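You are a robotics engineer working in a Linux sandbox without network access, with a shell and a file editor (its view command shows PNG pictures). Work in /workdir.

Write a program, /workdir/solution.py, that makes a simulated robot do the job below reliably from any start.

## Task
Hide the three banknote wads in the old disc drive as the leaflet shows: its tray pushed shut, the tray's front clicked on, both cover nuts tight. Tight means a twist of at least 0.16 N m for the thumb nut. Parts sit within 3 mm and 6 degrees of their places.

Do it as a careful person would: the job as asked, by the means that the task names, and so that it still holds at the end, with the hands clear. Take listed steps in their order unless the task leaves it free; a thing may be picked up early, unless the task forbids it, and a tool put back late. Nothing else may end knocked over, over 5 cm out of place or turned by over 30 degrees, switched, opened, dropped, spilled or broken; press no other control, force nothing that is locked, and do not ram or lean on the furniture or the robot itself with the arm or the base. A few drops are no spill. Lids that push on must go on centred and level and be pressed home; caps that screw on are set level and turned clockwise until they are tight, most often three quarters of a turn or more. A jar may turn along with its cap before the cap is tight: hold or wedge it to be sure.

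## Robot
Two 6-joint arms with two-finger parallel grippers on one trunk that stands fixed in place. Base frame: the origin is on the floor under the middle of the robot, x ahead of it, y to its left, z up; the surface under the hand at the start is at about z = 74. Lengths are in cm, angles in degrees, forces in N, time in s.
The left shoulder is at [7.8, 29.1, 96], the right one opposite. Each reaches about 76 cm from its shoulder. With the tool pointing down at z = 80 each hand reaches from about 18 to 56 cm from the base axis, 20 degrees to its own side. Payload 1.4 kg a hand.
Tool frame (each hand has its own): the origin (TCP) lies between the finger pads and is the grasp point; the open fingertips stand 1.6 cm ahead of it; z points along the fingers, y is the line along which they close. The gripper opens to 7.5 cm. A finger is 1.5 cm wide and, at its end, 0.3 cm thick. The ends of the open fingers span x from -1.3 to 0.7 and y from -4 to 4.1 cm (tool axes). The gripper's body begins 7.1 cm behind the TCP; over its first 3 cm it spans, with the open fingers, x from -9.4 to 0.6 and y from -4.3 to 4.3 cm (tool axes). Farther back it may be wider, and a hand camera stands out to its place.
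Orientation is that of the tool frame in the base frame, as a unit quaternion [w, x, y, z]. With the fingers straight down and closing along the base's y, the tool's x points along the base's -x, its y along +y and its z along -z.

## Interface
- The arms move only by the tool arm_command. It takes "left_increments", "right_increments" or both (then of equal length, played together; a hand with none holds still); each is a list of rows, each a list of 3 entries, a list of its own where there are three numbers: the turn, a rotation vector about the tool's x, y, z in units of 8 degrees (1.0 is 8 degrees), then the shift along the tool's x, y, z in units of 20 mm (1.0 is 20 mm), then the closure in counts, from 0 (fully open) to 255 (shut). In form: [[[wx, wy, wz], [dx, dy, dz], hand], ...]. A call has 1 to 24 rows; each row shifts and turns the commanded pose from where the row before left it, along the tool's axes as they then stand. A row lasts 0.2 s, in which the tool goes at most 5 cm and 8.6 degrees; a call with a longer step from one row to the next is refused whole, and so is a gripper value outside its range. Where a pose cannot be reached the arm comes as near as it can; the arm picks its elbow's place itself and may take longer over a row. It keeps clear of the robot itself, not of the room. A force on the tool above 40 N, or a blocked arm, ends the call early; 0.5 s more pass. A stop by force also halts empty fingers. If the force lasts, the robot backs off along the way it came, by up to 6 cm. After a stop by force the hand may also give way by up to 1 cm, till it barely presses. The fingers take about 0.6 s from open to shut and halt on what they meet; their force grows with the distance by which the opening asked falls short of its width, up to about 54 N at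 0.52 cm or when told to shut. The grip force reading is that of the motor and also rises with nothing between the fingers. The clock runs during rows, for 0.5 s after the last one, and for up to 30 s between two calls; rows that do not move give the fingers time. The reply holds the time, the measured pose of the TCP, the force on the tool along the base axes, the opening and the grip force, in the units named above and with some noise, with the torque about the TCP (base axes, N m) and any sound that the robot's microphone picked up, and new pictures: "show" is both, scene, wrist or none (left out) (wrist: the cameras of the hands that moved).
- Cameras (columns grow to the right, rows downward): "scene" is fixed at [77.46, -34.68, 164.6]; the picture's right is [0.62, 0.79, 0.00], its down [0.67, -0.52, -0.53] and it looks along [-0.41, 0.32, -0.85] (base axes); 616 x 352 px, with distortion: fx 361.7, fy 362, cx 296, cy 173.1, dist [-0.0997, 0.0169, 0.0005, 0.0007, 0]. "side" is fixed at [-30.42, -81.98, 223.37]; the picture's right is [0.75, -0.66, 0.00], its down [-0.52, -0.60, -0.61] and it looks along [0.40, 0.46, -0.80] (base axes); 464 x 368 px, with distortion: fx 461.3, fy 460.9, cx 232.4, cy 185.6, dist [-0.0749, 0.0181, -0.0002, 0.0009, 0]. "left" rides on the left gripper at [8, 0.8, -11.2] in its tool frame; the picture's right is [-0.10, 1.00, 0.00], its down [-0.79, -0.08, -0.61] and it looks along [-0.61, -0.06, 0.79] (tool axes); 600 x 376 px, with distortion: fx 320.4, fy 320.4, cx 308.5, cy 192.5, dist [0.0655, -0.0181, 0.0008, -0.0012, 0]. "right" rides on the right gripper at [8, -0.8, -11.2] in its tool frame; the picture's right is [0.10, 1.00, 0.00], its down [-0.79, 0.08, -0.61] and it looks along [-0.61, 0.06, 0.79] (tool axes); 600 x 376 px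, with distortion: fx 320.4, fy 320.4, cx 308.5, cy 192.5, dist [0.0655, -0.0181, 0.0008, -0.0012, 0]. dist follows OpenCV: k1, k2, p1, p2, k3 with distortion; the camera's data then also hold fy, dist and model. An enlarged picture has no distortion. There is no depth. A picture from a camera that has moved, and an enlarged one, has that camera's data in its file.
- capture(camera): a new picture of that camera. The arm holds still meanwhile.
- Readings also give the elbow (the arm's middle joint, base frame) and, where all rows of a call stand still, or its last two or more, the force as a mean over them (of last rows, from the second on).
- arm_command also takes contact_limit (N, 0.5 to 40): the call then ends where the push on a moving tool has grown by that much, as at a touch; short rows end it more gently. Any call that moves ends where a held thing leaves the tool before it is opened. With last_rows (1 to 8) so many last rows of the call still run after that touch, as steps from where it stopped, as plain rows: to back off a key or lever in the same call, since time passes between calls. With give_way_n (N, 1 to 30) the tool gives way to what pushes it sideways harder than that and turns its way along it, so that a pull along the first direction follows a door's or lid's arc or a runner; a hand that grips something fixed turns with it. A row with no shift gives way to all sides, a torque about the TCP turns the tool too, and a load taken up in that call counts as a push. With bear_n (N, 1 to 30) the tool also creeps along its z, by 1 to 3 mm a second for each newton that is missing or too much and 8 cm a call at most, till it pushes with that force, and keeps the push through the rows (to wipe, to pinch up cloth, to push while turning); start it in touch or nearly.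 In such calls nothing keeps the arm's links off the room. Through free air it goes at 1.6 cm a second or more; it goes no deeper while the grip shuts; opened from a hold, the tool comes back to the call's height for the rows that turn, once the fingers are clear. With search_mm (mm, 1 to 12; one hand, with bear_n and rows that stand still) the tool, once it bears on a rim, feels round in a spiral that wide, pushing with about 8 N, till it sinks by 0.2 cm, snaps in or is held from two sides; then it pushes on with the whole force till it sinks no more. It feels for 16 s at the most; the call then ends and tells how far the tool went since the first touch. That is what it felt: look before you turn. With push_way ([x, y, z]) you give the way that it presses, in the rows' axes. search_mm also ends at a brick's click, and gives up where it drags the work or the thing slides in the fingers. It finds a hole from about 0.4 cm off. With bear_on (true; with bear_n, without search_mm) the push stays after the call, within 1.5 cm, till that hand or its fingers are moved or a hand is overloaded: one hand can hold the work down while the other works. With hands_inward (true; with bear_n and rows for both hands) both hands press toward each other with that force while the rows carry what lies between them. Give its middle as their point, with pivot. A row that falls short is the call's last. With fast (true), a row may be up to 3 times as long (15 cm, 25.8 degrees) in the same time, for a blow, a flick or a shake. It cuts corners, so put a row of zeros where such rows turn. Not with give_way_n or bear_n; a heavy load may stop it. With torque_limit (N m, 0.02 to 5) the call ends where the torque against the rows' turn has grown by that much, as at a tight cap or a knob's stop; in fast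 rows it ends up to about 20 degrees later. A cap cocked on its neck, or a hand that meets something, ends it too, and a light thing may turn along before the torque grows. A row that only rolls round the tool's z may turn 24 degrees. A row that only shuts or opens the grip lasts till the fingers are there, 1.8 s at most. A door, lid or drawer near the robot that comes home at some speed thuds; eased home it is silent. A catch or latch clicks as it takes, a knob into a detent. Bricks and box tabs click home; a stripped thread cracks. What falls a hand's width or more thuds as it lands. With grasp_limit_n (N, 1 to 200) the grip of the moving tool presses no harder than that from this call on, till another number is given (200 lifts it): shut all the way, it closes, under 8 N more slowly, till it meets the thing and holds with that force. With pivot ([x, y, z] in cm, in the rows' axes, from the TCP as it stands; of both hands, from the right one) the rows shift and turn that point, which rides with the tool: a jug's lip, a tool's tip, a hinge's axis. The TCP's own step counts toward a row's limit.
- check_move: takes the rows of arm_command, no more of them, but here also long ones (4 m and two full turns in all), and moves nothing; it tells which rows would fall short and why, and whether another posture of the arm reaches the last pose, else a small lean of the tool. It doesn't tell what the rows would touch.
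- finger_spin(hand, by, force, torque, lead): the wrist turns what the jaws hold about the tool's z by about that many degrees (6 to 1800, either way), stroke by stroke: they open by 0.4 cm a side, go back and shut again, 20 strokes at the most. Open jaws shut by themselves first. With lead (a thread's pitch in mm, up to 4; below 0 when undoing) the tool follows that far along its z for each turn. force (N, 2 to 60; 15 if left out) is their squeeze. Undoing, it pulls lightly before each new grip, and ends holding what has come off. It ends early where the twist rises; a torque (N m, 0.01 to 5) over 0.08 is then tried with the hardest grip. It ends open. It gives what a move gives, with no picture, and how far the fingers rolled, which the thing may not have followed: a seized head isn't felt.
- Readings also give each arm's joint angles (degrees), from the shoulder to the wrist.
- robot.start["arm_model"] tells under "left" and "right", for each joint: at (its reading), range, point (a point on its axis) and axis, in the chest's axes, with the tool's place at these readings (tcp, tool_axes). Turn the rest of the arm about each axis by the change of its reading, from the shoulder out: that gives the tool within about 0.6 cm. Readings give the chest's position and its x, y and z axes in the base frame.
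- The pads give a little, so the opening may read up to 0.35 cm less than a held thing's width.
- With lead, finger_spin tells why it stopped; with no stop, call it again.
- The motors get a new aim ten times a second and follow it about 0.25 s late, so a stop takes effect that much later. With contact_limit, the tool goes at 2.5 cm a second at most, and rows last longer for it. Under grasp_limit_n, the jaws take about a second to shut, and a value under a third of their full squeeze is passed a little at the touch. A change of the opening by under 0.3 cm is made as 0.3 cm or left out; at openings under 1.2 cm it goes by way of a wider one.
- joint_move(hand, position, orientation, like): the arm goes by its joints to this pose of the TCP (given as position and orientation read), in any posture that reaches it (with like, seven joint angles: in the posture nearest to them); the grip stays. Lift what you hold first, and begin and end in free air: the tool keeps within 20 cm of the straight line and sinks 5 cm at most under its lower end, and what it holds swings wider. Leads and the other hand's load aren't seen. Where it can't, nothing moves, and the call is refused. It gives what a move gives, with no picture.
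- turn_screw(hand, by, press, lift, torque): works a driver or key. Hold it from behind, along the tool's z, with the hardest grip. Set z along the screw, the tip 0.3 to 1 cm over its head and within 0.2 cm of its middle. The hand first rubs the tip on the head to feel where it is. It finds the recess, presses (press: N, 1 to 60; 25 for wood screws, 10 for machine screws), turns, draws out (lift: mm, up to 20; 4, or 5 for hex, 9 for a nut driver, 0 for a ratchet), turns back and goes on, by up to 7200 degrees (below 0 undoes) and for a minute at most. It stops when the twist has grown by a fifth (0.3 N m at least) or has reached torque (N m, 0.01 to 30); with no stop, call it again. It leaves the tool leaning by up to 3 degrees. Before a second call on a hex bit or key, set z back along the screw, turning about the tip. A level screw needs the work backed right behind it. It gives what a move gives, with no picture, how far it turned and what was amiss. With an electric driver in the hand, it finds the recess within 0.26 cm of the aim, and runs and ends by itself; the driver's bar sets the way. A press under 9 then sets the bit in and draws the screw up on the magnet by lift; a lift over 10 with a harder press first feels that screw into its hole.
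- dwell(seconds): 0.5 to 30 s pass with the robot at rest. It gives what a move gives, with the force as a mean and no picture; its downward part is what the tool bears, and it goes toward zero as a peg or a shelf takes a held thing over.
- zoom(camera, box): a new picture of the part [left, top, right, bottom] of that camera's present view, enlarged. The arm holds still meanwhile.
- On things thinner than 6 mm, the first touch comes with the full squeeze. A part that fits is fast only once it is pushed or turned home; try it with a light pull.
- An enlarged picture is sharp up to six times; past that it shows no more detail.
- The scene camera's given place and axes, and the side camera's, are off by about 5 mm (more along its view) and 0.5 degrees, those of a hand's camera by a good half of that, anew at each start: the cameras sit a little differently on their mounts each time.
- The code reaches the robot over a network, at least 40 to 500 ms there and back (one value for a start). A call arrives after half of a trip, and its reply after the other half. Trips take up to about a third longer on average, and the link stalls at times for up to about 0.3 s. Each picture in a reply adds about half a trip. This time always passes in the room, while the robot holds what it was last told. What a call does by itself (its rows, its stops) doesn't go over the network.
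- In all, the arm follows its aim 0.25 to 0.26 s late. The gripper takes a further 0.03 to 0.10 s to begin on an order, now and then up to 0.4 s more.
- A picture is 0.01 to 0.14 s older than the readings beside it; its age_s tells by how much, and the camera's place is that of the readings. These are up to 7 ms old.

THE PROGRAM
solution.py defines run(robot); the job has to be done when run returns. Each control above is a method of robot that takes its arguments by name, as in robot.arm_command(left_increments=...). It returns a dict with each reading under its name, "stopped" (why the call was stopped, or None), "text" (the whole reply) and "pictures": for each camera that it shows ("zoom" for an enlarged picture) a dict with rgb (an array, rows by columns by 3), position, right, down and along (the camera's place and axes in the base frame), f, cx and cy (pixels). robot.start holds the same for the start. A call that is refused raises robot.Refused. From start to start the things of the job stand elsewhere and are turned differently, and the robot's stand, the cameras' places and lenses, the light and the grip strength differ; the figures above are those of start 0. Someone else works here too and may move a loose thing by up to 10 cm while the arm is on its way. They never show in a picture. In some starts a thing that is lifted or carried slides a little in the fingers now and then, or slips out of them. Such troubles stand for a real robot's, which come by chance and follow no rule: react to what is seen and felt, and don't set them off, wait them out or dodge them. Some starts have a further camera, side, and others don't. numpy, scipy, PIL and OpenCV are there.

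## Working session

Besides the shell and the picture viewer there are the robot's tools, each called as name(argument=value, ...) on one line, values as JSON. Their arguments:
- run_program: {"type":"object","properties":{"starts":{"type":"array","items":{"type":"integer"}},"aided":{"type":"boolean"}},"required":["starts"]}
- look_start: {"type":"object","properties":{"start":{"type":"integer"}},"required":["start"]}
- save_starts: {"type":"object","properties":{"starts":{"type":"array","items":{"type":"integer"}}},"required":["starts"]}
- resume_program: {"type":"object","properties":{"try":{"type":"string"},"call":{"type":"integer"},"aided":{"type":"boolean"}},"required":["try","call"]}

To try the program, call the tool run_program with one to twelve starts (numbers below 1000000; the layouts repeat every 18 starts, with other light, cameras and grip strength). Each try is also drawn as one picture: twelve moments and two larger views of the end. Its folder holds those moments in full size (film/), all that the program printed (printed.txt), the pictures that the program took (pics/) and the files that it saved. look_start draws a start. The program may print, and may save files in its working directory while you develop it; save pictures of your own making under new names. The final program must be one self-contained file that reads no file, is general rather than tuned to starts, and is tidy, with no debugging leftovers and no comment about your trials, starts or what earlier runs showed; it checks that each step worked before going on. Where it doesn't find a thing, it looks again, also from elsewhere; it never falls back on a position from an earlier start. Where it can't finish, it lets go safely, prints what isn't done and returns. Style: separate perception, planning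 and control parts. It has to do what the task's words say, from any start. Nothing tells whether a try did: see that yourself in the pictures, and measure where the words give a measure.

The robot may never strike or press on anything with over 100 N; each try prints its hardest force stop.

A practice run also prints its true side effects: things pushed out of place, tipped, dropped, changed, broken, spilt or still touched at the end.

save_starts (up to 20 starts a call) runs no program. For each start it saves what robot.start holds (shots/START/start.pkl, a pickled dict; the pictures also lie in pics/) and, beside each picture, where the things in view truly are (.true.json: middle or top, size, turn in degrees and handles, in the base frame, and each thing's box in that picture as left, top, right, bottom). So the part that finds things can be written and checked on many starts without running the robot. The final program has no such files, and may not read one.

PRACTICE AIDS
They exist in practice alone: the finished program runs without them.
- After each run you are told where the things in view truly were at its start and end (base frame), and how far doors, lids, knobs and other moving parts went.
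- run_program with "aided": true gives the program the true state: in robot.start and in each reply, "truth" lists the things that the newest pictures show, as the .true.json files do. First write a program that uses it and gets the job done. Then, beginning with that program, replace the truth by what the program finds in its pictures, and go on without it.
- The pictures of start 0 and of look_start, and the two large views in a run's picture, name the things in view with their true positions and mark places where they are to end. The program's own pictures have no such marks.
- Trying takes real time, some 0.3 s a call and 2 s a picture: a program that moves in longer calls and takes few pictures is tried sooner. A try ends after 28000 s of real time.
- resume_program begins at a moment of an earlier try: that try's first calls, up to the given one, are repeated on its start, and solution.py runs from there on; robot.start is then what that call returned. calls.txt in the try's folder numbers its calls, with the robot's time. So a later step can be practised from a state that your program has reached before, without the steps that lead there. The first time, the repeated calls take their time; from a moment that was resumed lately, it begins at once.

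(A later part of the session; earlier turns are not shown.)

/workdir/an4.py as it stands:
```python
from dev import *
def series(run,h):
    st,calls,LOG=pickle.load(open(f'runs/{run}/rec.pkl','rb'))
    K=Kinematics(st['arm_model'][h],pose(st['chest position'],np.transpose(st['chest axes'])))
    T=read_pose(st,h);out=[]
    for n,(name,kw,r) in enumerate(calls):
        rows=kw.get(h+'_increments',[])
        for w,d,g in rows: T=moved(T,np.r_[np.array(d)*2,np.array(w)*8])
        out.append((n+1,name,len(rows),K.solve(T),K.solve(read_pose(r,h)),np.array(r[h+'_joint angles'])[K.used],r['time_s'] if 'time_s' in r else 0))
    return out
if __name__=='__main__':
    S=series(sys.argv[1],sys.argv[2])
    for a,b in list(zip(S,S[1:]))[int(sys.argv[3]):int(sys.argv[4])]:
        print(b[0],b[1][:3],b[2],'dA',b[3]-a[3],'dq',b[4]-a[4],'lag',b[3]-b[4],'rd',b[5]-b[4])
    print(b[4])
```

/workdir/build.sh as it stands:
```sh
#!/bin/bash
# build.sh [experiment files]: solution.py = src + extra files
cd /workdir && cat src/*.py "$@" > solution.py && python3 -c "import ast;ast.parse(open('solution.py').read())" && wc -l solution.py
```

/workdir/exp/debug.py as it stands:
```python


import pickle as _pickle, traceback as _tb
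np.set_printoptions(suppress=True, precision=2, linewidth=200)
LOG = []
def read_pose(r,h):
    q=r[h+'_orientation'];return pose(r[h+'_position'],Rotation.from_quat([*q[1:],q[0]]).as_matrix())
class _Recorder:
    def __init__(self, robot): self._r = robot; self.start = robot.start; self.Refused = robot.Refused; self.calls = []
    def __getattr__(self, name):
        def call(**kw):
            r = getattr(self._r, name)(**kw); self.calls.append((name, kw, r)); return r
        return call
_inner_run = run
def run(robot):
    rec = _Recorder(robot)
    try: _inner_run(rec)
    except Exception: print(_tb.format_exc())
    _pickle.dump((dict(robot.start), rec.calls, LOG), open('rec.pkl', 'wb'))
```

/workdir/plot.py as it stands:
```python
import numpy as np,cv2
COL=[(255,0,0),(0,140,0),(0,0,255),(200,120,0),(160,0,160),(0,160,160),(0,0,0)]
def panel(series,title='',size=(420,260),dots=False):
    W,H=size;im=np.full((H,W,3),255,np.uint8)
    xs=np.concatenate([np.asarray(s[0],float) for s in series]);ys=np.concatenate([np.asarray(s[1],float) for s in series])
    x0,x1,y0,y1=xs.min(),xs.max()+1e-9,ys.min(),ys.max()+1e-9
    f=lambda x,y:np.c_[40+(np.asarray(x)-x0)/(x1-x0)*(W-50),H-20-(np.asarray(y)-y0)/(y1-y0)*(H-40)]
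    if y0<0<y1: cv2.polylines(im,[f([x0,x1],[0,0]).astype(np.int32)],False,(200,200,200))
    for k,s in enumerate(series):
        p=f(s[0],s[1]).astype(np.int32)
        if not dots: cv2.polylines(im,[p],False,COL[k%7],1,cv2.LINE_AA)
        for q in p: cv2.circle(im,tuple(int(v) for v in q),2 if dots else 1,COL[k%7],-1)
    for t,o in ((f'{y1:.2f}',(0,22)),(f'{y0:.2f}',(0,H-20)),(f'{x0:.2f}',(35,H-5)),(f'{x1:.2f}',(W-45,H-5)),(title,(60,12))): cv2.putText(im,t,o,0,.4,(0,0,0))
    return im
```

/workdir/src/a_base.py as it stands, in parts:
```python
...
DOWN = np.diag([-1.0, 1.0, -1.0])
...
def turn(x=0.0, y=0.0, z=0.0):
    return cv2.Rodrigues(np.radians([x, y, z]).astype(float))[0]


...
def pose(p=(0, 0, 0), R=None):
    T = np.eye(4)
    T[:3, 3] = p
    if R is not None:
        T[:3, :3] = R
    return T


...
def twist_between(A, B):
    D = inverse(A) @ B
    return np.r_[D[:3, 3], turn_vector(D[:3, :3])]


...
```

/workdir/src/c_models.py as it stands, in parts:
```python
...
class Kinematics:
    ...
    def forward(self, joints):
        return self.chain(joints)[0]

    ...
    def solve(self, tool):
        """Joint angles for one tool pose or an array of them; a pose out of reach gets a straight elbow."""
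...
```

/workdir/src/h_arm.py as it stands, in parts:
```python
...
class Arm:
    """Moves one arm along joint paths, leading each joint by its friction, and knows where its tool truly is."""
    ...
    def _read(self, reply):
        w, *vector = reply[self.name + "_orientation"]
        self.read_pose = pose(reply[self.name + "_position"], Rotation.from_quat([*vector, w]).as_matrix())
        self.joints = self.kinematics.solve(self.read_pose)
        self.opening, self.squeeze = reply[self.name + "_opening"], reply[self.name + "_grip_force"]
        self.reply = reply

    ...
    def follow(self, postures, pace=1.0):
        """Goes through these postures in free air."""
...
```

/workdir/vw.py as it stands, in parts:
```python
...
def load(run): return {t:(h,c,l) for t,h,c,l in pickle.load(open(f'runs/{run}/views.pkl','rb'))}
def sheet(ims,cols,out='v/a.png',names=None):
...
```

```bash
cd /workdir && sed -i "s/        rows=kw.get(h+'_increments',\[\])/        if h+'_orientation' not in r: continue\n        rows=kw.get(h+'_increments',[])/" an4.py && OMP_NUM_THREADS=1 python3 an4.py 011_start0 right 70 128; python3 -c "
import pickle
st,c,L=pickle.load(open('runs/011_start0/rec.pkl','rb'))
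print(c[5][2]['text']);print([ (x[2].keys(),x[2]['text'],{k:v for k,v in x[2]['pictures']['right'].items() if k!='rgb'}) for x in c if x[0]=='capture'][0])"
```

```text
81 arm 1 dA [0. 0. 0. 0. 0. 0.] dq [ 0.02 -0.5   1.01 -0.6   0.07  0.02] lag [ 0.01  1.24 -5.73  3.09  0.22  0.19] rd [-0.06  0.44 -0.99  0.5  -0.05 -0.11]
82 arm 6 dA [  5.93 -31.77  60.55 -47.69  16.74   2.74] dq [  5.53 -29.29  54.03 -44.05  16.24   2.8 ] lag [ 0.41 -1.24  0.79 -0.55  0.72  0.13] rd [ 0.01 -0.08  0.08 -0.05 -0.09 -0.2 ]
84 arm 4 dA [ 0.    5.55  5.05 -9.05  0.42 -0.55] dq [ 0.1   3.5   5.55 -9.3   0.46 -0.36] lag [ 0.31  0.8   0.29 -0.31  0.68 -0.06] rd [ 0.    0.02  0.02 -0.05  0.06 -0.04]
86 arm 1 dA [ 0.33  3.11  0.78 -3.66  0.13  0.87] dq [ 0.44  2.78  1.31 -3.93  0.34  0.64] lag [ 0.2   1.12 -0.23 -0.03  0.48  0.17] rd [-0.03  0.04 -0.09  0.08  0.02  0.02]
87 arm 1 dA [-0.49  0.06 -0.55 -0.48 -0.91 -0.79] dq [-0.09  0.23 -0.35 -0.21  0.03 -0.26] lag [-0.21  0.94 -0.43 -0.31 -0.46 -0.35] rd [-0.04  0.    0.06 -0.11 -0.02 -0.02]
88 arm 1 dA [-0.18 -1.93 -0.18  0.57 -0.32  0.16] dq [-0.24 -0.12 -0.    0.51 -0.46 -0.1 ] lag [-0.15 -0.87 -0.61 -0.25 -0.32 -0.09] rd [-0.01 -0.08 -0.03  0.07  0.15  0.08]
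89 arm 1 dA [ 0.56  0.2  -0.45 -0.19  0.31  0.62] dq [ 0.14 -0.11 -0.42 -0.42  0.02  0.11] lag [ 0.27 -0.56 -0.63 -0.03 -0.03  0.42] rd [ 0.05  0.03 -0.11  0.19  0.03  0.07]
90 arm 1 dA [0.11 1.56 0.41 0.71 0.19 0.06] dq [0.14 0.19 0.06 0.11 0.05 0.07] lag [ 0.24  0.82 -0.28  0.57  0.11  0.41] rd [ 0.01  0.04 -0.06  0.08 -0.02  0.  ]
91 arm 1 dA [-0.17  0.09  0.02  0.26  0.43  0.  ] dq [-0.07  0.13 -0.21  0.77  0.2   0.24] lag [ 0.14  0.78 -0.05  0.05  0.34  0.17] rd [-0.02 -0.08  0.15 -0.09 -0.02 -0.04]
92 arm 1 dA [-0.01  0.11 -0.03 -0.67 -0.1  -0.75] dq [ 0.09 -0.1   0.22 -0.58  0.04 -0.35] lag [ 0.03  1.   -0.3  -0.03  0.2  -0.23] rd [-0.01  0.02 -0.07  0.09 -0.06  0.01]
93 arm 1 dA [-0.24 -0.12 -0.03  0.09  0.24  0.43] dq [-0.17  0.05 -0.15  0.07  0.14  0.03] lag [-0.03  0.82 -0.17 -0.01  0.3   0.16] rd [-0.03 -0.03  0.08  0.01  0.   -0.03]
94 arm 1 dA [-0.91 -2.17  1.1  -0.22 -1.19 -1.12] dq [-0.72 -0.07  0.56 -0.05 -0.57 -0.32] lag [-0.22 -1.29  0.36 -0.18 -0.32 -0.64] rd [-0.01 -0.07  0.12 -0.14 -0.03 -0.1 ]
95 arm 1 dA [ 0.08 -0.4  -0.32  0.49 -0.01 -0.29] dq [-0.04 -0.48  0.25  0.34 -0.09 -0.48] lag [-0.1  -1.2  -0.21 -0.03 -0.24 -0.45] rd [ 0.03  0.02 -0.13  0.13  0.07  0.08]
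96 arm 1 dA [ 0.36 -0.02 -0.44 -0.79  0.42  0.76] dq [ 0.2  -0.11 -0.73 -0.21  0.12  0.14] lag [ 0.06 -1.11  0.08 -0.61  0.07  0.17] rd [ 0.03  0.03 -0.   -0.06 -0.05 -0.06]
97 arm 1 dA [-0.32  2.18  0.71 -0.09  0.1   0.3 ] dq [-0.17  0.1   0.77 -0.72 -0.01  0.09] lag [-0.09  0.96  0.02  0.02  0.17  0.38] rd [0.   0.03 0.03 0.05 0.05 0.05]
98 arm 1 dA [ 0.14 -0.17 -0.03  0.58 -0.12 -0.28] dq [ 0.08 -0.07  0.15 -0.08  0.01 -0.04] lag [-0.03  0.86 -0.16  0.67  0.05  0.14] rd [-0.08 -0.01 -0.12  0.13 -0.05 -0.01]
99 arm 1 dA [-0.01 -0.27 -0.09  0.15  0.09 -0.18] dq [-0.02  0.05 -0.1   0.21  0.01  0.01] lag [-0.02  0.55 -0.14  0.61  0.13 -0.05] rd [-0.06 -0.06 -0.02  0.02 -0.06 -0.02]
100 arm 1 dA [ 0.03 -0.43 -0.13  0.06  0.06 -0.21] dq [ 0.12 -0.04 -0.34  1.22  0.01 -0.1 ] lag [-0.12  0.16  0.06 -0.55  0.18 -0.16] rd [ 0.02 -0.02  0.02 -0.01  0.03  0.08]
101 arm 1 dA [-0.32  0.86  0.12 -0.69  0.29  0.35] dq [-0.2   0.17 -0.16 -0.69  0.14  0.14] lag [-0.24  0.85  0.35 -0.55  0.33  0.05] rd [ 0.01 -0.09  0.19 -0.12 -0.01 -0.06]
103 arm 1 dA [ 0.75  0.55  0.2  -0.32  0.2   0.64] dq [ 0.36  0.47  0.37 -0.82  0.23  0.44] lag [ 0.15  0.93  0.18 -0.05  0.3   0.25] rd [-0.05 -0.06  0.02  0.   -0.04 -0.  ]
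104 arm 1 dA [ 0.16 -0.91 -0.24  0.55 -0.62 -0.59] dq [ 0.02  0.04 -0.13  0.26 -0.19 -0.15] lag [ 0.29 -0.03  0.08  0.23 -0.12 -0.18] rd [-0.07 -0.1   0.15 -0.06  0.06  0.05]
105 arm 1 dA [ 0.08 -0.96 -0.38  0.2  -0.32 -0.04] dq [ 0.14 -0.14  0.01  0.24 -0.05  0.04] lag [ 0.23 -0.85 -0.31  0.19 -0.39 -0.27] rd [-0.01  0.03  0.05 -0.1   0.11  0.  ]
106 arm 1 dA [-0.3  -0.1  -0.18 -0.82  0.02 -0.16] dq [-0.12  0.03 -0.38 -0.21 -0.06 -0.2 ] lag [ 0.05 -0.98 -0.11 -0.42 -0.32 -0.23] rd [ 0.01  0.    0.13 -0.1   0.06  0.  ]
107 arm 1 dA [-0.15  0.69  0.25  0.85  0.23  0.78] dq [-0.03  0.08 -0.04  0.52  0.07  0.4 ] lag [-0.08 -0.38  0.18 -0.1  -0.15  0.15] rd [-0.06 -0.08  0.17 -0.12 -0.   -0.1 ]
108 arm 1 dA [-0.22  0.65  0.17 -0.43  0.43 -0.69] dq [-0.06  0.11 -0.07 -0.01  0.2  -0.2 ] lag [-0.25  0.16  0.42 -0.51  0.08 -0.33] rd [-0.   -0.09  0.14 -0.11 -0.01  0.  ]
109 arm 1 dA [-0.1   0.41  0.03 -0.04  0.07  0.11] dq [-0.04 -0.12  0.4  -0.72  0.07 -0.  ] lag [-0.31  0.69  0.05  0.16  0.07 -0.22] rd [-0.07  0.03 -0.07  0.01 -0.08 -0.1 ]
110 arm 1 dA [-0.04 -0.26 -0.02  0.43 -0.38 -0.09] dq [ 0.02 -0.06  0.04  0.03  0.01  0.02] lag [-0.36  0.48 -0.01  0.56 -0.32 -0.33] rd [-0.08 -0.01 -0.   -0.02 -0.09 -0.11]
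111 arm 1 dA [ 0.88 -2.67  2.09 -0.36 -0.33  0.98] dq [ 0.22 -0.56  1.17  0.52 -0.37  0.47] lag [ 0.3  -1.62  0.91 -0.32 -0.28  0.19] rd [-0.01 -0.15  0.23 -0.14 -0.12 -0.08]
112 arm 1 dA [ 0.27 -0.03  0.38 -0.58  0.86 -0.75] dq [ 0.34 -0.47  0.67 -0.54  0.52 -0.15] lag [ 0.23 -1.18  0.62 -0.37  0.06 -0.41] rd [-0.04  0.02 -0.05  0.09 -0.04 -0.02]
113 arm 1 dA [-0.46 -0.32 -0.76 -0.07 -0.74 -0.07] dq [-0.29 -0.27  0.05 -0.34 -0.44 -0.31] lag [ 0.06 -1.23 -0.2  -0.1  -0.24 -0.17] rd [ 0.05  0.09 -0.1   0.14  0.   -0.01]
114 arm 1 dA [ 0.33 -0.12 -0.33  0.4   0.2   0.77] dq [ 0.2   0.14 -0.64  0.72  0.07  0.22] lag [ 0.19 -1.49  0.11 -0.41 -0.11  0.38] rd [-0.05 -0.05  0.24 -0.18  0.03 -0.03]
116 arm 1 dA [ 0.15  1.86  0.34 -0.21 -0.04  0.17] dq [ 0.06  0.02  0.3  -0.95 -0.14  0.1 ] lag [ 0.28  0.35  0.15  0.32 -0.01  0.45] rd [-0.    0.04 -0.06  0.07  0.07 -0.03]
117 arm 1 dA [0.09 0.56 0.3  0.55 0.67 0.06] dq [0.16 0.09 0.08 0.57 0.25 0.35] lag [0.21 0.82 0.38 0.31 0.41 0.16] rd [-0.07  0.05 -0.04 -0.    0.02  0.01]
118 arm 1 dA [-0.4  -0.03  0.02 -0.05  0.22 -0.81] dq [-0.21  0.    0.53 -0.05  0.19 -0.28] lag [ 0.02  0.79 -0.13  0.31  0.44 -0.38] rd [-0.06 -0.06  0.03  0.04  0.03 -0.01]
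119 arm 1 dA [-0.07 -1.02 -0.8  -0.44 -0.25 -0.08] dq [ 0.09 -0.11  0.08 -0.05  0.08 -0.05] lag [-0.14 -0.12 -1.01 -0.09  0.11 -0.4 ] rd [-0.05  0.05 -0.14  0.09 -0.05 -0.16]
120 arm 1 dA [-0.34 -0.31 -0.06 -0.38 -0.74 -0.03] dq [-0.24 -0.   -0.03 -0.59 -0.33 -0.16] lag [-0.25 -0.43 -1.04  0.11 -0.3  -0.26] rd [-0.01 -0.05 -0.01  0.08  0.08  0.01]
121 arm 1 dA [ 0.   -0.59 -0.21  0.55  0.09  0.62] dq [ 0.01  0.01 -0.97  0.82  0.05  0.22] lag [-0.26 -1.03 -0.28 -0.16 -0.26  0.14] rd [-0.02 -0.05 -0.04  0.16  0.03  0.09]
122 arm 1 dA [-0.04  1.01  0.28 -0.03 -0.07  0.03] dq [-0.04  0.1  -0.13  0.06 -0.01  0.08] lag [-0.26 -0.11  0.14 -0.25 -0.32  0.08] rd [ 0.02 -0.05  0.09 -0.01  0.04  0.01]
123 arm 1 dA [ 0.11  1.09  0.43  0.21 -0.14 -0.3 ] dq [ 0.01 -0.    0.18  0.15 -0.15 -0.03] lag [-0.16  0.99  0.39 -0.19 -0.3  -0.19] rd [ 0.01  0.06  0.02 -0.06 -0.   -0.06]
124 arm 1 dA [-0.36  0.43 -1.74  0.22  0.19 -0.61] dq [-0.3   0.74 -1.07  0.4   0.07 -0.3 ] lag [-0.22  0.68 -0.27 -0.37 -0.18 -0.49] rd [-0.1  -0.09  0.09 -0.06 -0.08 -0.06]
125 arm 1 dA [ 0.24 -1.7  -0.4  -0.12  0.04 -0.1 ] dq [ 0.01 -0.26 -0.07 -0.4  -0.08 -0.44] lag [ 0.   -0.76 -0.6  -0.09 -0.06 -0.15] rd [-0.01  0.07 -0.14  0.04  0.   -0.02]
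126 arm 1 dA [ 0.4  -0.18 -0.05  0.45 -0.21  0.84] dq [ 0.28  0.06 -0.03 -0.02  0.01  0.28] lag [ 0.12 -0.99 -0.62  0.38 -0.27  0.4 ] rd [-0.09  0.02 -0.11  0.06 -0.    0.  ]
127 arm 1 dA [-0.14 -0.07 -0.06  0.23  0.53  0.09] dq [-0.08 -0.21 -0.01  0.07  0.18  0.21] lag [ 0.07 -0.85 -0.68  0.53  0.08  0.28] rd [-0.1   0.03 -0.1  -0.01 -0.08 -0.01]
128 arm 1 dA [-0.04  1.16  0.48  0.07 -0.32 -0.55] dq [-0.01  0.13 -0.06  0.31 -0.09 -0.17] lag [ 0.03  0.18 -0.15  0.3  -0.15 -0.11] rd [ 0.    0.   -0.05  0.08  0.01 -0.05]
129 arm 1 dA [-0.07  0.78  0.18 -0.43 -0.06  0.17] dq [-0.23  0.11  0.11 -0.57 -0.22 -0.01] lag [ 0.2   0.85 -0.07  0.44  0.01  0.07] rd [ 0.04 -0.01  0.05  0.05  0.03  0.07]
130 arm 1 dA [ 0.36  0.07 -0.24  0.45  0.55  0.15] dq [ 0.35  0.21 -0.08  0.77  0.27  0.21] lag [ 0.22  0.71 -0.23  0.11  0.29  0.02] rd [-0.01 -0.02  0.03  0.07 -0.04 -0.14]
131 arm 1 dA [-0.15 -1.73 -0.34 -0.66  0.2  -0.55] dq [-0.03 -0.14 -0.05 -0.23  0.26 -0.38] lag [ 0.1  -0.88 -0.52 -0.32  0.22 -0.15] rd [-0.08  0.02 -0.02  0.   -0.1  -0.06]
133 arm 1 dA [ 0.29  2.06  1.7  -1.17 -0.86  0.87] dq [ 0.11  0.04  0.77 -1.3  -0.2   0.3 ] lag [ 0.27  1.13  0.41 -0.19 -0.44  0.42] rd [ 0.01  0.08 -0.09  0.11 -0.01 -0.06]
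134 arm 1 dA [ 0.08  0.49  0.24 -0.27 -0.13  0.07] dq [ 0.15  1.08  0.17 -0.   -0.25  0.27] lag [ 0.2   0.54  0.48 -0.45 -0.32  0.21] rd [-0.04 -0.1   0.14 -0.19 -0.06 -0.14]
135 arm 1 dA [-0.55 -1.85  0.04 -0.2   0.82 -0.81] dq [-0.34 -0.26  0.25 -0.29  0.02 -0.51] lag [-0.   -1.05  0.27 -0.37  0.48 -0.09] rd [-0.    0.06 -0.11  0.1   0.02 -0.03]
136 arm 1 dA [ 0.4  -0.1  -0.42 -0.25  0.22  0.72] dq [ 0.17 -0.05  0.06 -0.27  0.09  0.35] lag [ 0.23 -1.09 -0.21 -0.35  0.61  0.29] rd [-0.07  0.02 -0.18  0.17 -0.07  0.02]
137 arm 1 dA [ 0.1   0.85  0.   -0.39  0.08 -0.37] dq [ 0.19  0.05 -0.03 -0.52  0.5  -0.1 ] lag [ 0.14 -0.29 -0.18 -0.22  0.19  0.01] rd [-0.06  0.07 -0.14  0.19  0.03  0.02]
138 arm 1 dA [-0.6   1.39  0.53 -0.24 -0.97  0.11] dq [-0.3   0.11  0.22 -0.35 -0.36  0.11] lag [-0.16  0.99  0.14 -0.11 -0.42  0.01] rd [-0.06  0.06 -0.06  0.04 -0.01 -0.09]
139 arm 1 dA [-0.16  0.3   0.33 -0.22 -0.15 -0.49] dq [0. 0. 0. 0. 0. 0.] lag [-0.32  1.28  0.47 -0.34 -0.57 -0.48] rd [-0.06  0.06 -0.06  0.04 -0.11 -0.09]
140 arm 1 dA [-0.1   0.16  0.02 -0.17 -0.14 -0.11] dq [ 0.    0.02  0.01 -0.03  0.    0.  ] lag [-0.42  1.42  0.48 -0.47 -0.71 -0.59] rd [-0.06  0.04 -0.07  0.07 -0.11 -0.09]
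141 arm 1 dA [-0.1   0.19  0.03 -0.29 -0.14 -0.11] dq [-0.02  0.02  0.01 -0.04 -0.01 -0.02] lag [-0.51  1.59  0.5  -0.73 -0.84 -0.68] rd [-0.04  0.02 -0.08  0.11 -0.11 -0.08]
143 arm 4 dA [ 0.2  -0.    0.29  0.5   0.13  0.3 ] dq [-0.    0.04 -0.11  0.15 -0.07  0.02] lag [-0.3   1.54  0.9  -0.38 -0.64 -0.41] rd [-0.04 -0.03  0.03 -0.04 -0.13 -0.1 ]
144 arm 4 dA [-0.01  0.68  0.39  0.14 -0.27 -0.  ] dq [-0.01  0.02  0.04 -0.06 -0.   -0.01] lag [-0.3   2.2   1.25 -0.17 -0.91 -0.4 ] rd [-0.03 -0.05 -0.02 -0.08 -0.03 -0.09]
[ 43.53  50.25  82.12  28.28 107.73  41.89]
taken
(dict_keys(['stopped', 'text', 'taken', 'pictures']), 'taken', {'position': array([34.65,  0.94, 96.08]), 'right': array([-0.0838,  0.9964, -0.0119]), 'down': array([0.7861, 0.0734, 0.6137]), 'along': array([ 0.6124,  0.0421, -0.7895]), 'f': 320.4, 'cx': 308.5, 'cy': 192.5, 'fy': 320.4, 'dist': array([ 0.0655, -0.0181,  0.0008, -0.0012,  0.    ]), 'model': 'radial', 'age_s': 0.038})
```

```bash
cd /workdir && cat > exp/fric.py <<'EOF'

def run(robot):
    world = pose((43, 0, 74.8))
    A = {h: Arm(robot, h, world) for h in ('left', 'right')}
    R = turn(y=-15) @ DOWN
    base = {'left': A['left'].kinematics.solve(pose((44, 14, 88), R)), 'right': A['right'].kinematics.solve(pose((40, -18, 84), DOWN))}
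    def go(offs, tag):
        rows = {}
        n = None
        for h, a in A.items():
            qs = [a.aim] + [base[h] + o for o in offs]
            if tag == 'far': qs = list(np.linspace(a.aim, qs[-1], 15))
            P = [a.kinematics.forward(q) for q in qs]
            rows[h + '_increments'] = [[list(t[3:] / 8), list(t[:3] / 2), 0] for t in (twist_between(x, y) for x, y in zip(P, P[1:]))]
            a.aim = qs[-1]
        r = robot.arm_command(**rows)
        for a in A.values(): a._read(r)
        LOG.append((tag, r['time_s'], {h: (a.aim - base[h], a.joints - base[h], np.array(r[h + '_joint angles'])[a.kinematics.used] - base[h]) for h, a in A.items()}))
    go([np.zeros(6)], 'far')
    for j, amp in ((1, 2.1), (2, 1.8), (3, 1.8)):
        e = np.eye(6)[j]
        for x in np.r_[np.arange(0, amp, .15), np.arange(amp, -amp, -.15), np.arange(-amp, .01, .15)]:
            go([e * x], 'ramp%d' % j)
        for k in range(4): go([e * 0] * 6, 'ramp%d' % j)
    rng = np.random.default_rng(0)
    b = np.array([.3, .9, .5, .4, .43, .38])
    for k in range(14):
        t = rng.normal(size=6) * .3
        go([t + b * s for s in (2.2, -2.0, 1.8, -1.6, 1.4, -1.2, 1.0, -.8, .6, -.3, 0)], 'dither')
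    for k in range(14):
        t = rng.normal(size=6) * .3
        go([t - 2.5 * b - 1] * 2 + [t], 'back')
    for k in range(14):
        t = rng.normal(size=6) * .3
        go([t + (-2.5 * b - 1) * s for s in (1, 1, .7, .45, .25, .1, 0)], 'slow')
EOF
./build.sh exp/fric.py exp/debug.py
```

```text
1041 solution.py
```

run_program(starts=[0])

```text
start 0: the program ran to its end; ended at 186 s after 187 calls; force stops 0; side effects: none; picture: runs/012_start0/film.png
truly, at the start (base frame, cm): green banknote wad middle [30.6, 33.5, 75.3], turned -90.0 degrees; green banknote wad middle [30.6, 24.5, 75.3], turned -90.0 degrees; dummy circuit card middle [47.3, -30.5, 76.1], turned -90.0 degrees; slim banknote wad middle [32.3, -30.0, 75.8], turned -90.0 degrees; drive cover middle [45.3, 28.1, 76.1], turned -90.0 degrees; tray front middle [28.8, 4.8, 75.4], turned 13.0 degrees; thumb nut middle [29.3, -10.5, 75.5], turned -90.0 degrees; thumb nut middle [30.8, -17.9, 75.5], turned 38.0 degrees; old drive tray middle [43.3, -12.8, 78.0], slid to 12.5 (shut 0.0, open 12.5); blue parts board middle [39.8, 0.0, 74.8], turned -90.0 degrees; old disc drive middle [43.3, 3.0, 77.3], turned -90.0 degrees; disc drive leaflet middle [70.6, 3.1, 87.3], turned -91.0 degrees
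truly, at the end (base frame, cm): green banknote wad middle [30.6, 33.5, 75.3], turned -90.0 degrees; green banknote wad middle [30.6, 24.5, 75.3], turned -90.0 degrees; dummy circuit card middle [47.3, -30.5, 76.1], turned -90.0 degrees; slim banknote wad middle [32.3, -30.0, 75.8], turned -90.0 degrees; drive cover middle [45.3, 28.1, 76.1], turned -90.0 degrees; tray front middle [28.8, 4.8, 75.4], turned 13.0 degrees; thumb nut middle [29.3, -10.5, 75.5], turned -90.0 degrees; thumb nut middle [30.8, -17.9, 75.5], turned 38.0 degrees; old drive tray middle [43.3, -12.8, 78.0], slid to 12.5 (shut 0.0, open 12.5); old disc drive middle [43.3, 3.0, 77.3], turned -90.0 degrees; blue parts board middle [39.8, 0.0, 74.8], turned -90.0 degrees; disc drive leaflet middle [70.6, 3.1, 87.3], turned -91.0 degrees
truly, parts that move: old drive tray slides from 0 (shut) to 125 (open) mm: 125 at the start, 125 to 125 on the way, 125 at the end
Traceback (most recent call last):
  File "solution.py", line 1039, in run
    try: _inner_run(rec)
         ~~~~~~~~~~^^^^^
  File "solution.py", line 1019, in run
    go([t - 2.5 * b - 1] * 2 + [t], 'back')
    ~~^^^^^^^^^^^^^^^^^^^^^^^^^^^^^^^^^^^^^
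  File "solution.py", line 1003, in go
    r = robot.arm_command(**rows)
  File "solution.py", line 1034, in call
    r = getattr(self._r, name)(**kw); self.calls.append((name, kw, r)); return r
Refused: row 1 steps farther than a row can; nothing moved
```

```bash
cd /workdir && cat > an5.py <<'EOF'
from dev import *
from plot import *
st,calls,LOG=pickle.load(open('runs/012_start0/rec.pkl','rb'))
ims=[]
for h in ('left','right'):
    for j in (1,2,3):
        L=[l[2][h] for l in LOG if l[0]=='ramp%d'%j];A=np.array([l[0] for l in L]);Q=np.array([l[2] for l in L]);n=np.arange(len(A))
        ims.append(panel([(n,A[:,j])]+[(n,Q[:,k]) for k in (1,2,3,0,4)],f'{h} ramp J{j}: red aim, green J1, blue J2, orange J3',(620,400)))
sheet(ims,3)
for h in ('left','right'):
    for tag in ('dither','back','slow'):
        for l in LOG:
            if l[0]==tag: print(h,tag,l[2][h][1]-l[2][h][0])
EOF
OMP_NUM_THREADS=1 python3 an5.py
```

```text
left dither [ 0.07  0.52  0.56 -0.37  0.06 -0.06]
left dither [ 0.    0.33 -0.04 -0.02 -0.1   0.07]
left dither [-0.05 -0.06  0.21 -0.09 -0.23 -0.17]
left dither [ 0.01  0.5  -0.37  0.27 -0.08  0.12]
left dither [ 0.04 -0.19  0.56 -0.06 -0.09  0.15]
left dither [ 0.04  0.18  0.08 -0.05 -0.2   0.01]
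left dither [-0.08  0.6  -0.13  0.11 -0.14 -0.15]
left dither [ 0.03  0.6  -0.52  0.16 -0.12 -0.05]
left dither [-0.25  0.27  0.34 -0.15 -0.22 -0.31]
left dither [ 0.02  0.23  0.13 -0.08 -0.13  0.16]
left dither [-0.14  0.16  0.27 -0.19 -0.25  0.07]
left dither [0.03 0.31 0.03 0.2  0.03 0.09]
left dither [-0.03 -0.12  0.21  0.02 -0.12  0.03]
left dither [-0.02 -0.22  0.26  0.06 -0.18 -0.07]
left back [-0.28 -0.86 -0.01 -0.85 -0.16 -0.12]
left back [-0.32 -0.82 -0.2  -0.93 -0.1  -0.22]
right dither [ 0.12 -0.09  0.57 -0.23  0.02  0.16]
right dither [-0.01  0.23 -0.33  0.27  0.11  0.03]
right dither [ 0.02  0.36 -0.26  0.03 -0.03 -0.12]
right dither [-0.14  0.24 -0.1  -0.06 -0.04 -0.01]
right dither [ 0.04  0.38 -0.3   0.24  0.06  0.25]
right dither [ 0.21  0.47 -0.24  0.22  0.02  0.26]
right dither [ 0.12  0.33 -0.16 -0.08  0.03  0.04]
right dither [-0.03  0.13  0.17 -0.02  0.    0.25]
right dither [ 0.09  0.24 -0.11  0.05 -0.1   0.43]
right dither [ 0.1   0.03  0.06  0.08  0.04 -0.08]
right dither [ 0.13 -0.06  0.51 -0.27  0.19  0.19]
right dither [-0.03 -0.16  0.13  0.1  -0.02 -0.1 ]
right dither [ 0.05  0.31 -0.4   0.56  0.06  0.19]
right dither [ 0.19  0.04 -0.14  0.21  0.05  0.07]
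right back [-0.05 -0.71 -1.15  0.07 -0.41 -0.25]
right back [ 0.02 -0.98 -0.81 -0.07 -0.25  0.2 ]
```

View /workdir/v/a.png

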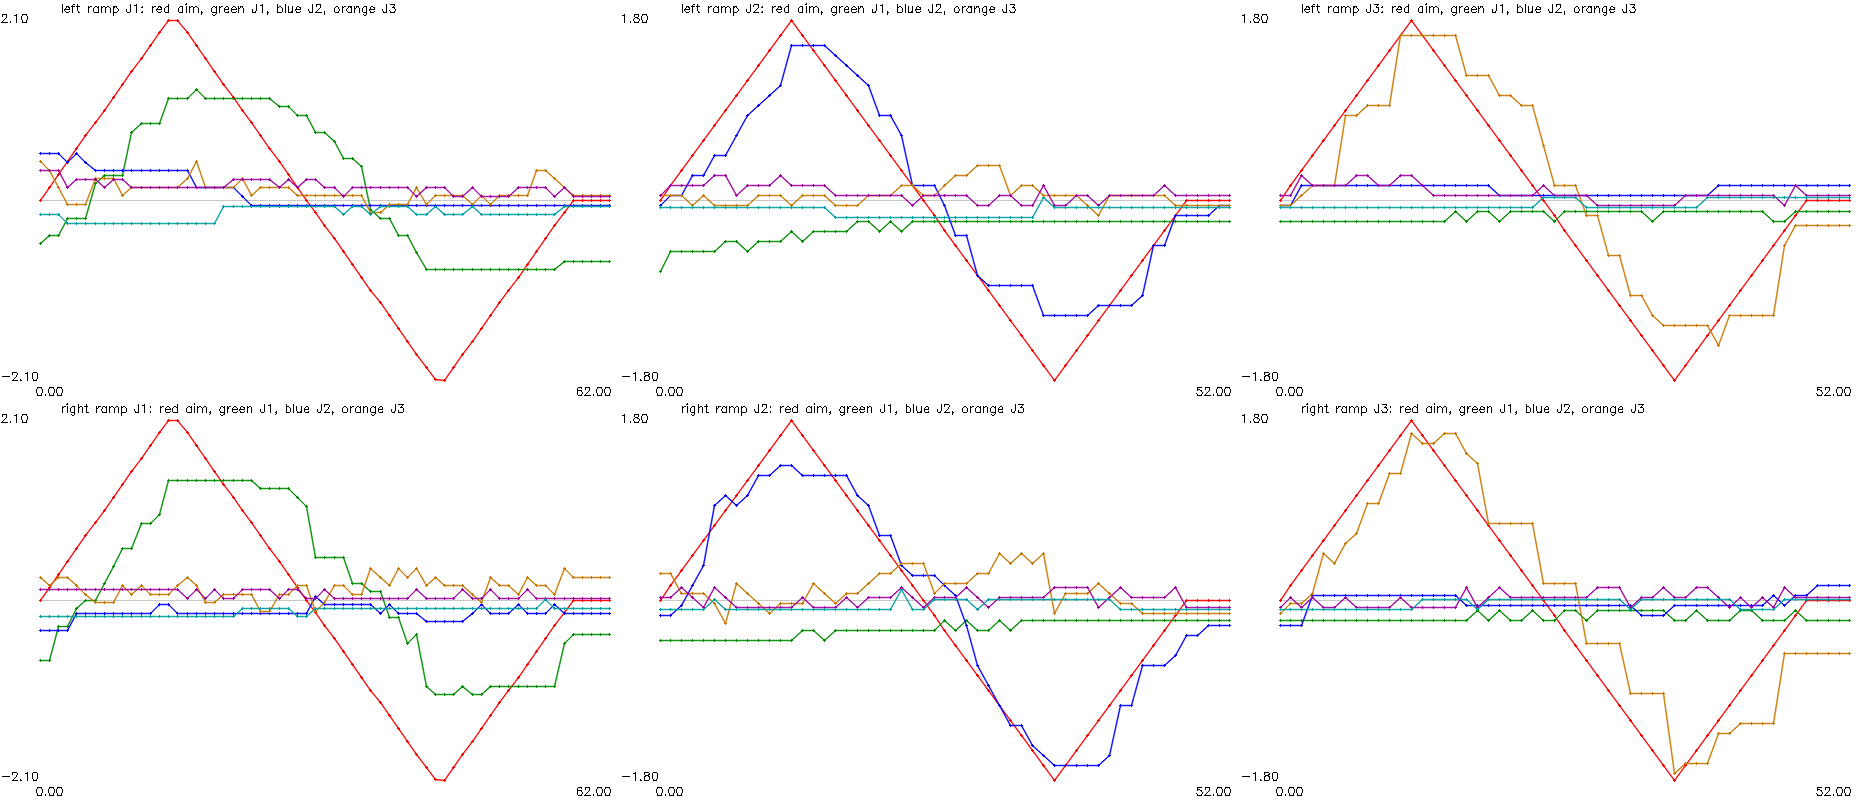

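```bash
cd /workdir && cat > exp/fric2.py <<'EOF'

def run(robot):
    world = pose((43, 0, 74.8))
    A = {h: Arm(robot, h, world) for h in ('left', 'right')}
    A['left'].follow([A['left'].kinematics.solve(pose((44, 18, 88), turn(y=-15) @ DOWN))])
    A['right'].follow([A['right'].kinematics.solve(pose((40, -18, 84), DOWN))])
    def test(tag, rows, n=16, **kw):
        P = {h: [] for h in A}
        for k in range(n):
            s = (-1) ** k
            rr = [[list(np.array(w) * s / 8), list(np.array(d) * s / 2), 0] for w, d in rows]
            r = robot.arm_command(left_increments=rr, right_increments=rr, **kw)
            for h, a in A.items():
                a._read(r); P[h].append(np.r_[a.read_pose[:3, 3], np.array(r[h + '_joint angles'])[a.kinematics.used]])
        for h in A: print(tag, h, np.diff(P[h], axis=0).std(0), np.array(P[h]).std(0)[:3])
    Z = (0, 0, 0)
    test('still', [(Z, Z)], 6)
    for d in (1e-5, 1e-3, 1e-2, .03, .1):
        test('shift %g' % d, [(Z, (0, d, 0))])
    test('roll .3', [((0, 0, .3), Z)])
    test('shift .1 then still', [(Z, (0, .1, 0)), (Z, Z), (Z, Z)])
    test('10 x .01', [(Z, (0, .01, 0))] * 10)
    test('shift .1 then 1e-3', [(Z, (0, .1, 0)), (Z, (0, 1e-3, 0))])
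    test('contact', [(Z, (0, .1, 0))], contact_limit=30)
    test('fast', [(Z, (0, .1, 0))], fast=True)
    test('give', [(Z, (0, .1, 0))], give_way_n=30)
EOF
./build.sh exp/fric2.py exp/debug.py
```

```text
1032 solution.py
```

run_program(starts=[0])

```text
start 0: the program ran to its end; ended at 192 s after 200 calls; force stops 0; side effects: none; picture: runs/013_start0/film.png
truly, at the start (base frame, cm): green banknote wad middle [30.6, 33.5, 75.3], turned -90.0 degrees; green banknote wad middle [30.6, 24.5, 75.3], turned -90.0 degrees; dummy circuit card middle [47.3, -30.5, 76.1], turned -90.0 degrees; slim banknote wad middle [32.3, -30.0, 75.8], turned -90.0 degrees; drive cover middle [45.3, 28.1, 76.1], turned -90.0 degrees; tray front middle [28.8, 4.8, 75.4], turned 13.0 degrees; thumb nut middle [29.3, -10.5, 75.5], turned -90.0 degrees; thumb nut middle [30.8, -17.9, 75.5], turned 38.0 degrees; old drive tray middle [43.3, -12.8, 78.0], slid to 12.5 (shut 0.0, open 12.5); blue parts board middle [39.8, 0.0, 74.8], turned -90.0 degrees; old disc drive middle [43.3, 3.0, 77.3], turned -90.0 degrees; disc drive leaflet middle [70.6, 3.1, 87.3], turned -91.0 degrees
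truly, at the end (base frame, cm): green banknote wad middle [30.6, 33.5, 75.3], turned -90.0 degrees; green banknote wad middle [30.6, 24.5, 75.3], turned -90.0 degrees; dummy circuit card middle [47.3, -30.5, 76.1], turned -90.0 degrees; slim banknote wad middle [32.3, -30.0, 75.8], turned -90.0 degrees; drive cover middle [45.3, 28.1, 76.1], turned -90.0 degrees; tray front middle [28.8, 4.8, 75.4], turned 13.0 degrees; thumb nut middle [29.3, -10.5, 75.5], turned -90.0 degrees; thumb nut middle [30.8, -17.9, 75.5], turned 38.0 degrees; old drive tray middle [43.3, -12.8, 78.0], slid to 12.5 (shut 0.0, open 12.5); old disc drive middle [43.3, 3.0, 77.3], turned -90.0 degrees; blue parts board middle [39.8, 0.0, 74.8], turned -90.0 degrees; disc drive leaflet middle [70.6, 3.1, 87.3], turned -91.0 degrees
truly, parts that move: old drive tray slides from 0 (shut) to 125 (open) mm: 125 at the start, 125 to 125 on the way, 125 at the end
still left [0.   0.   0.   0.   0.   0.04 0.   0.   0.04] [0.01 0.   0.  ]
still right [0.01 0.   0.01 0.   0.04 0.   0.   0.   0.  ] [0.01 0.01 0.02]
shift 1e-05 left [0.01 0.   0.01 0.02 0.02 0.02 0.   0.   0.  ] [0.02 0.01 0.01]
shift 1e-05 right [0.   0.01 0.01 0.   0.   0.02 0.   0.02 0.  ] [0.02 0.01 0.01]
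shift 0.001 left [0.   0.   0.   0.   0.   0.02 0.   0.   0.  ] [0.02 0.   0.  ]
shift 0.001 right [0.   0.01 0.01 0.02 0.02 0.   0.   0.   0.02] [0.   0.01 0.01]
shift 0.01 left [0.01 0.02 0.01 0.04 0.03 0.03 0.02 0.   0.02] [0.05 0.02 0.02]
shift 0.01 right [0.03 0.02 0.02 0.03 0.04 0.03 0.   0.04 0.04] [0.05 0.04 0.03]
shift 0.03 left [0.02 0.02 0.01 0.04 0.05 0.05 0.   0.04 0.  ] [0.02 0.02 0.01]
shift 0.03 right [0.   0.02 0.01 0.04 0.04 0.02 0.   0.   0.05] [0.01 0.02 0.01]
shift 0.1 left [0.02 0.07 0.01 0.09 0.06 0.   0.   0.   0.06] [0.02 0.04 0.01]
shift 0.1 right [0.03 0.07 0.01 0.12 0.   0.   0.04 0.02 0.09] [0.02 0.04 0.01]
roll .3 left [0.01 0.01 0.01 0.   0.   0.   0.02 0.04 0.  ] [0.01 0.01 0.01]
roll .3 right [0.01 0.01 0.   0.   0.   0.   0.04 0.   0.04] [0.01 0.01 0.01]
shift .1 then still left [0.01 0.04 0.01 0.08 0.   0.   0.   0.   0.  ] [0.01 0.03 0.01]
shift .1 then still right [0.02 0.03 0.01 0.07 0.   0.   0.04 0.   0.08] [0.01 0.02 0.01]
10 x .01 left [0.02 0.07 0.02 0.1  0.04 0.   0.   0.   0.  ] [0.01 0.04 0.02]
10 x .01 right [0.02 0.05 0.02 0.09 0.02 0.06 0.   0.   0.05] [0.02 0.03 0.02]
shift .1 then 1e-3 left [0.01 0.03 0.01 0.07 0.   0.   0.   0.   0.05] [0.01 0.03 0.01]
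shift .1 then 1e-3 right [0.01 0.04 0.01 0.08 0.   0.04 0.   0.   0.04] [0.01 0.02 0.01]
contact left [0.02 0.05 0.01 0.08 0.   0.   0.   0.   0.08] [0.01 0.04 0.01]
contact right [0.02 0.04 0.01 0.07 0.   0.   0.   0.   0.04] [0.01 0.02 0.01]
fast left [0.02 0.05 0.02 0.11 0.   0.   0.   0.   0.1 ] [0.01 0.03 0.01]
fast right [0.03 0.06 0.01 0.09 0.04 0.   0.   0.05 0.  ] [0.02 0.04 0.01]
give left [0.01 0.04 0.01 0.07 0.02 0.02 0.   0.   0.02] [0.01 0.03 0.01]
give right [0.02 0.05 0.01 0.08 0.   0.   0.   0.   0.  ] [0.01 0.03 0.01]
```

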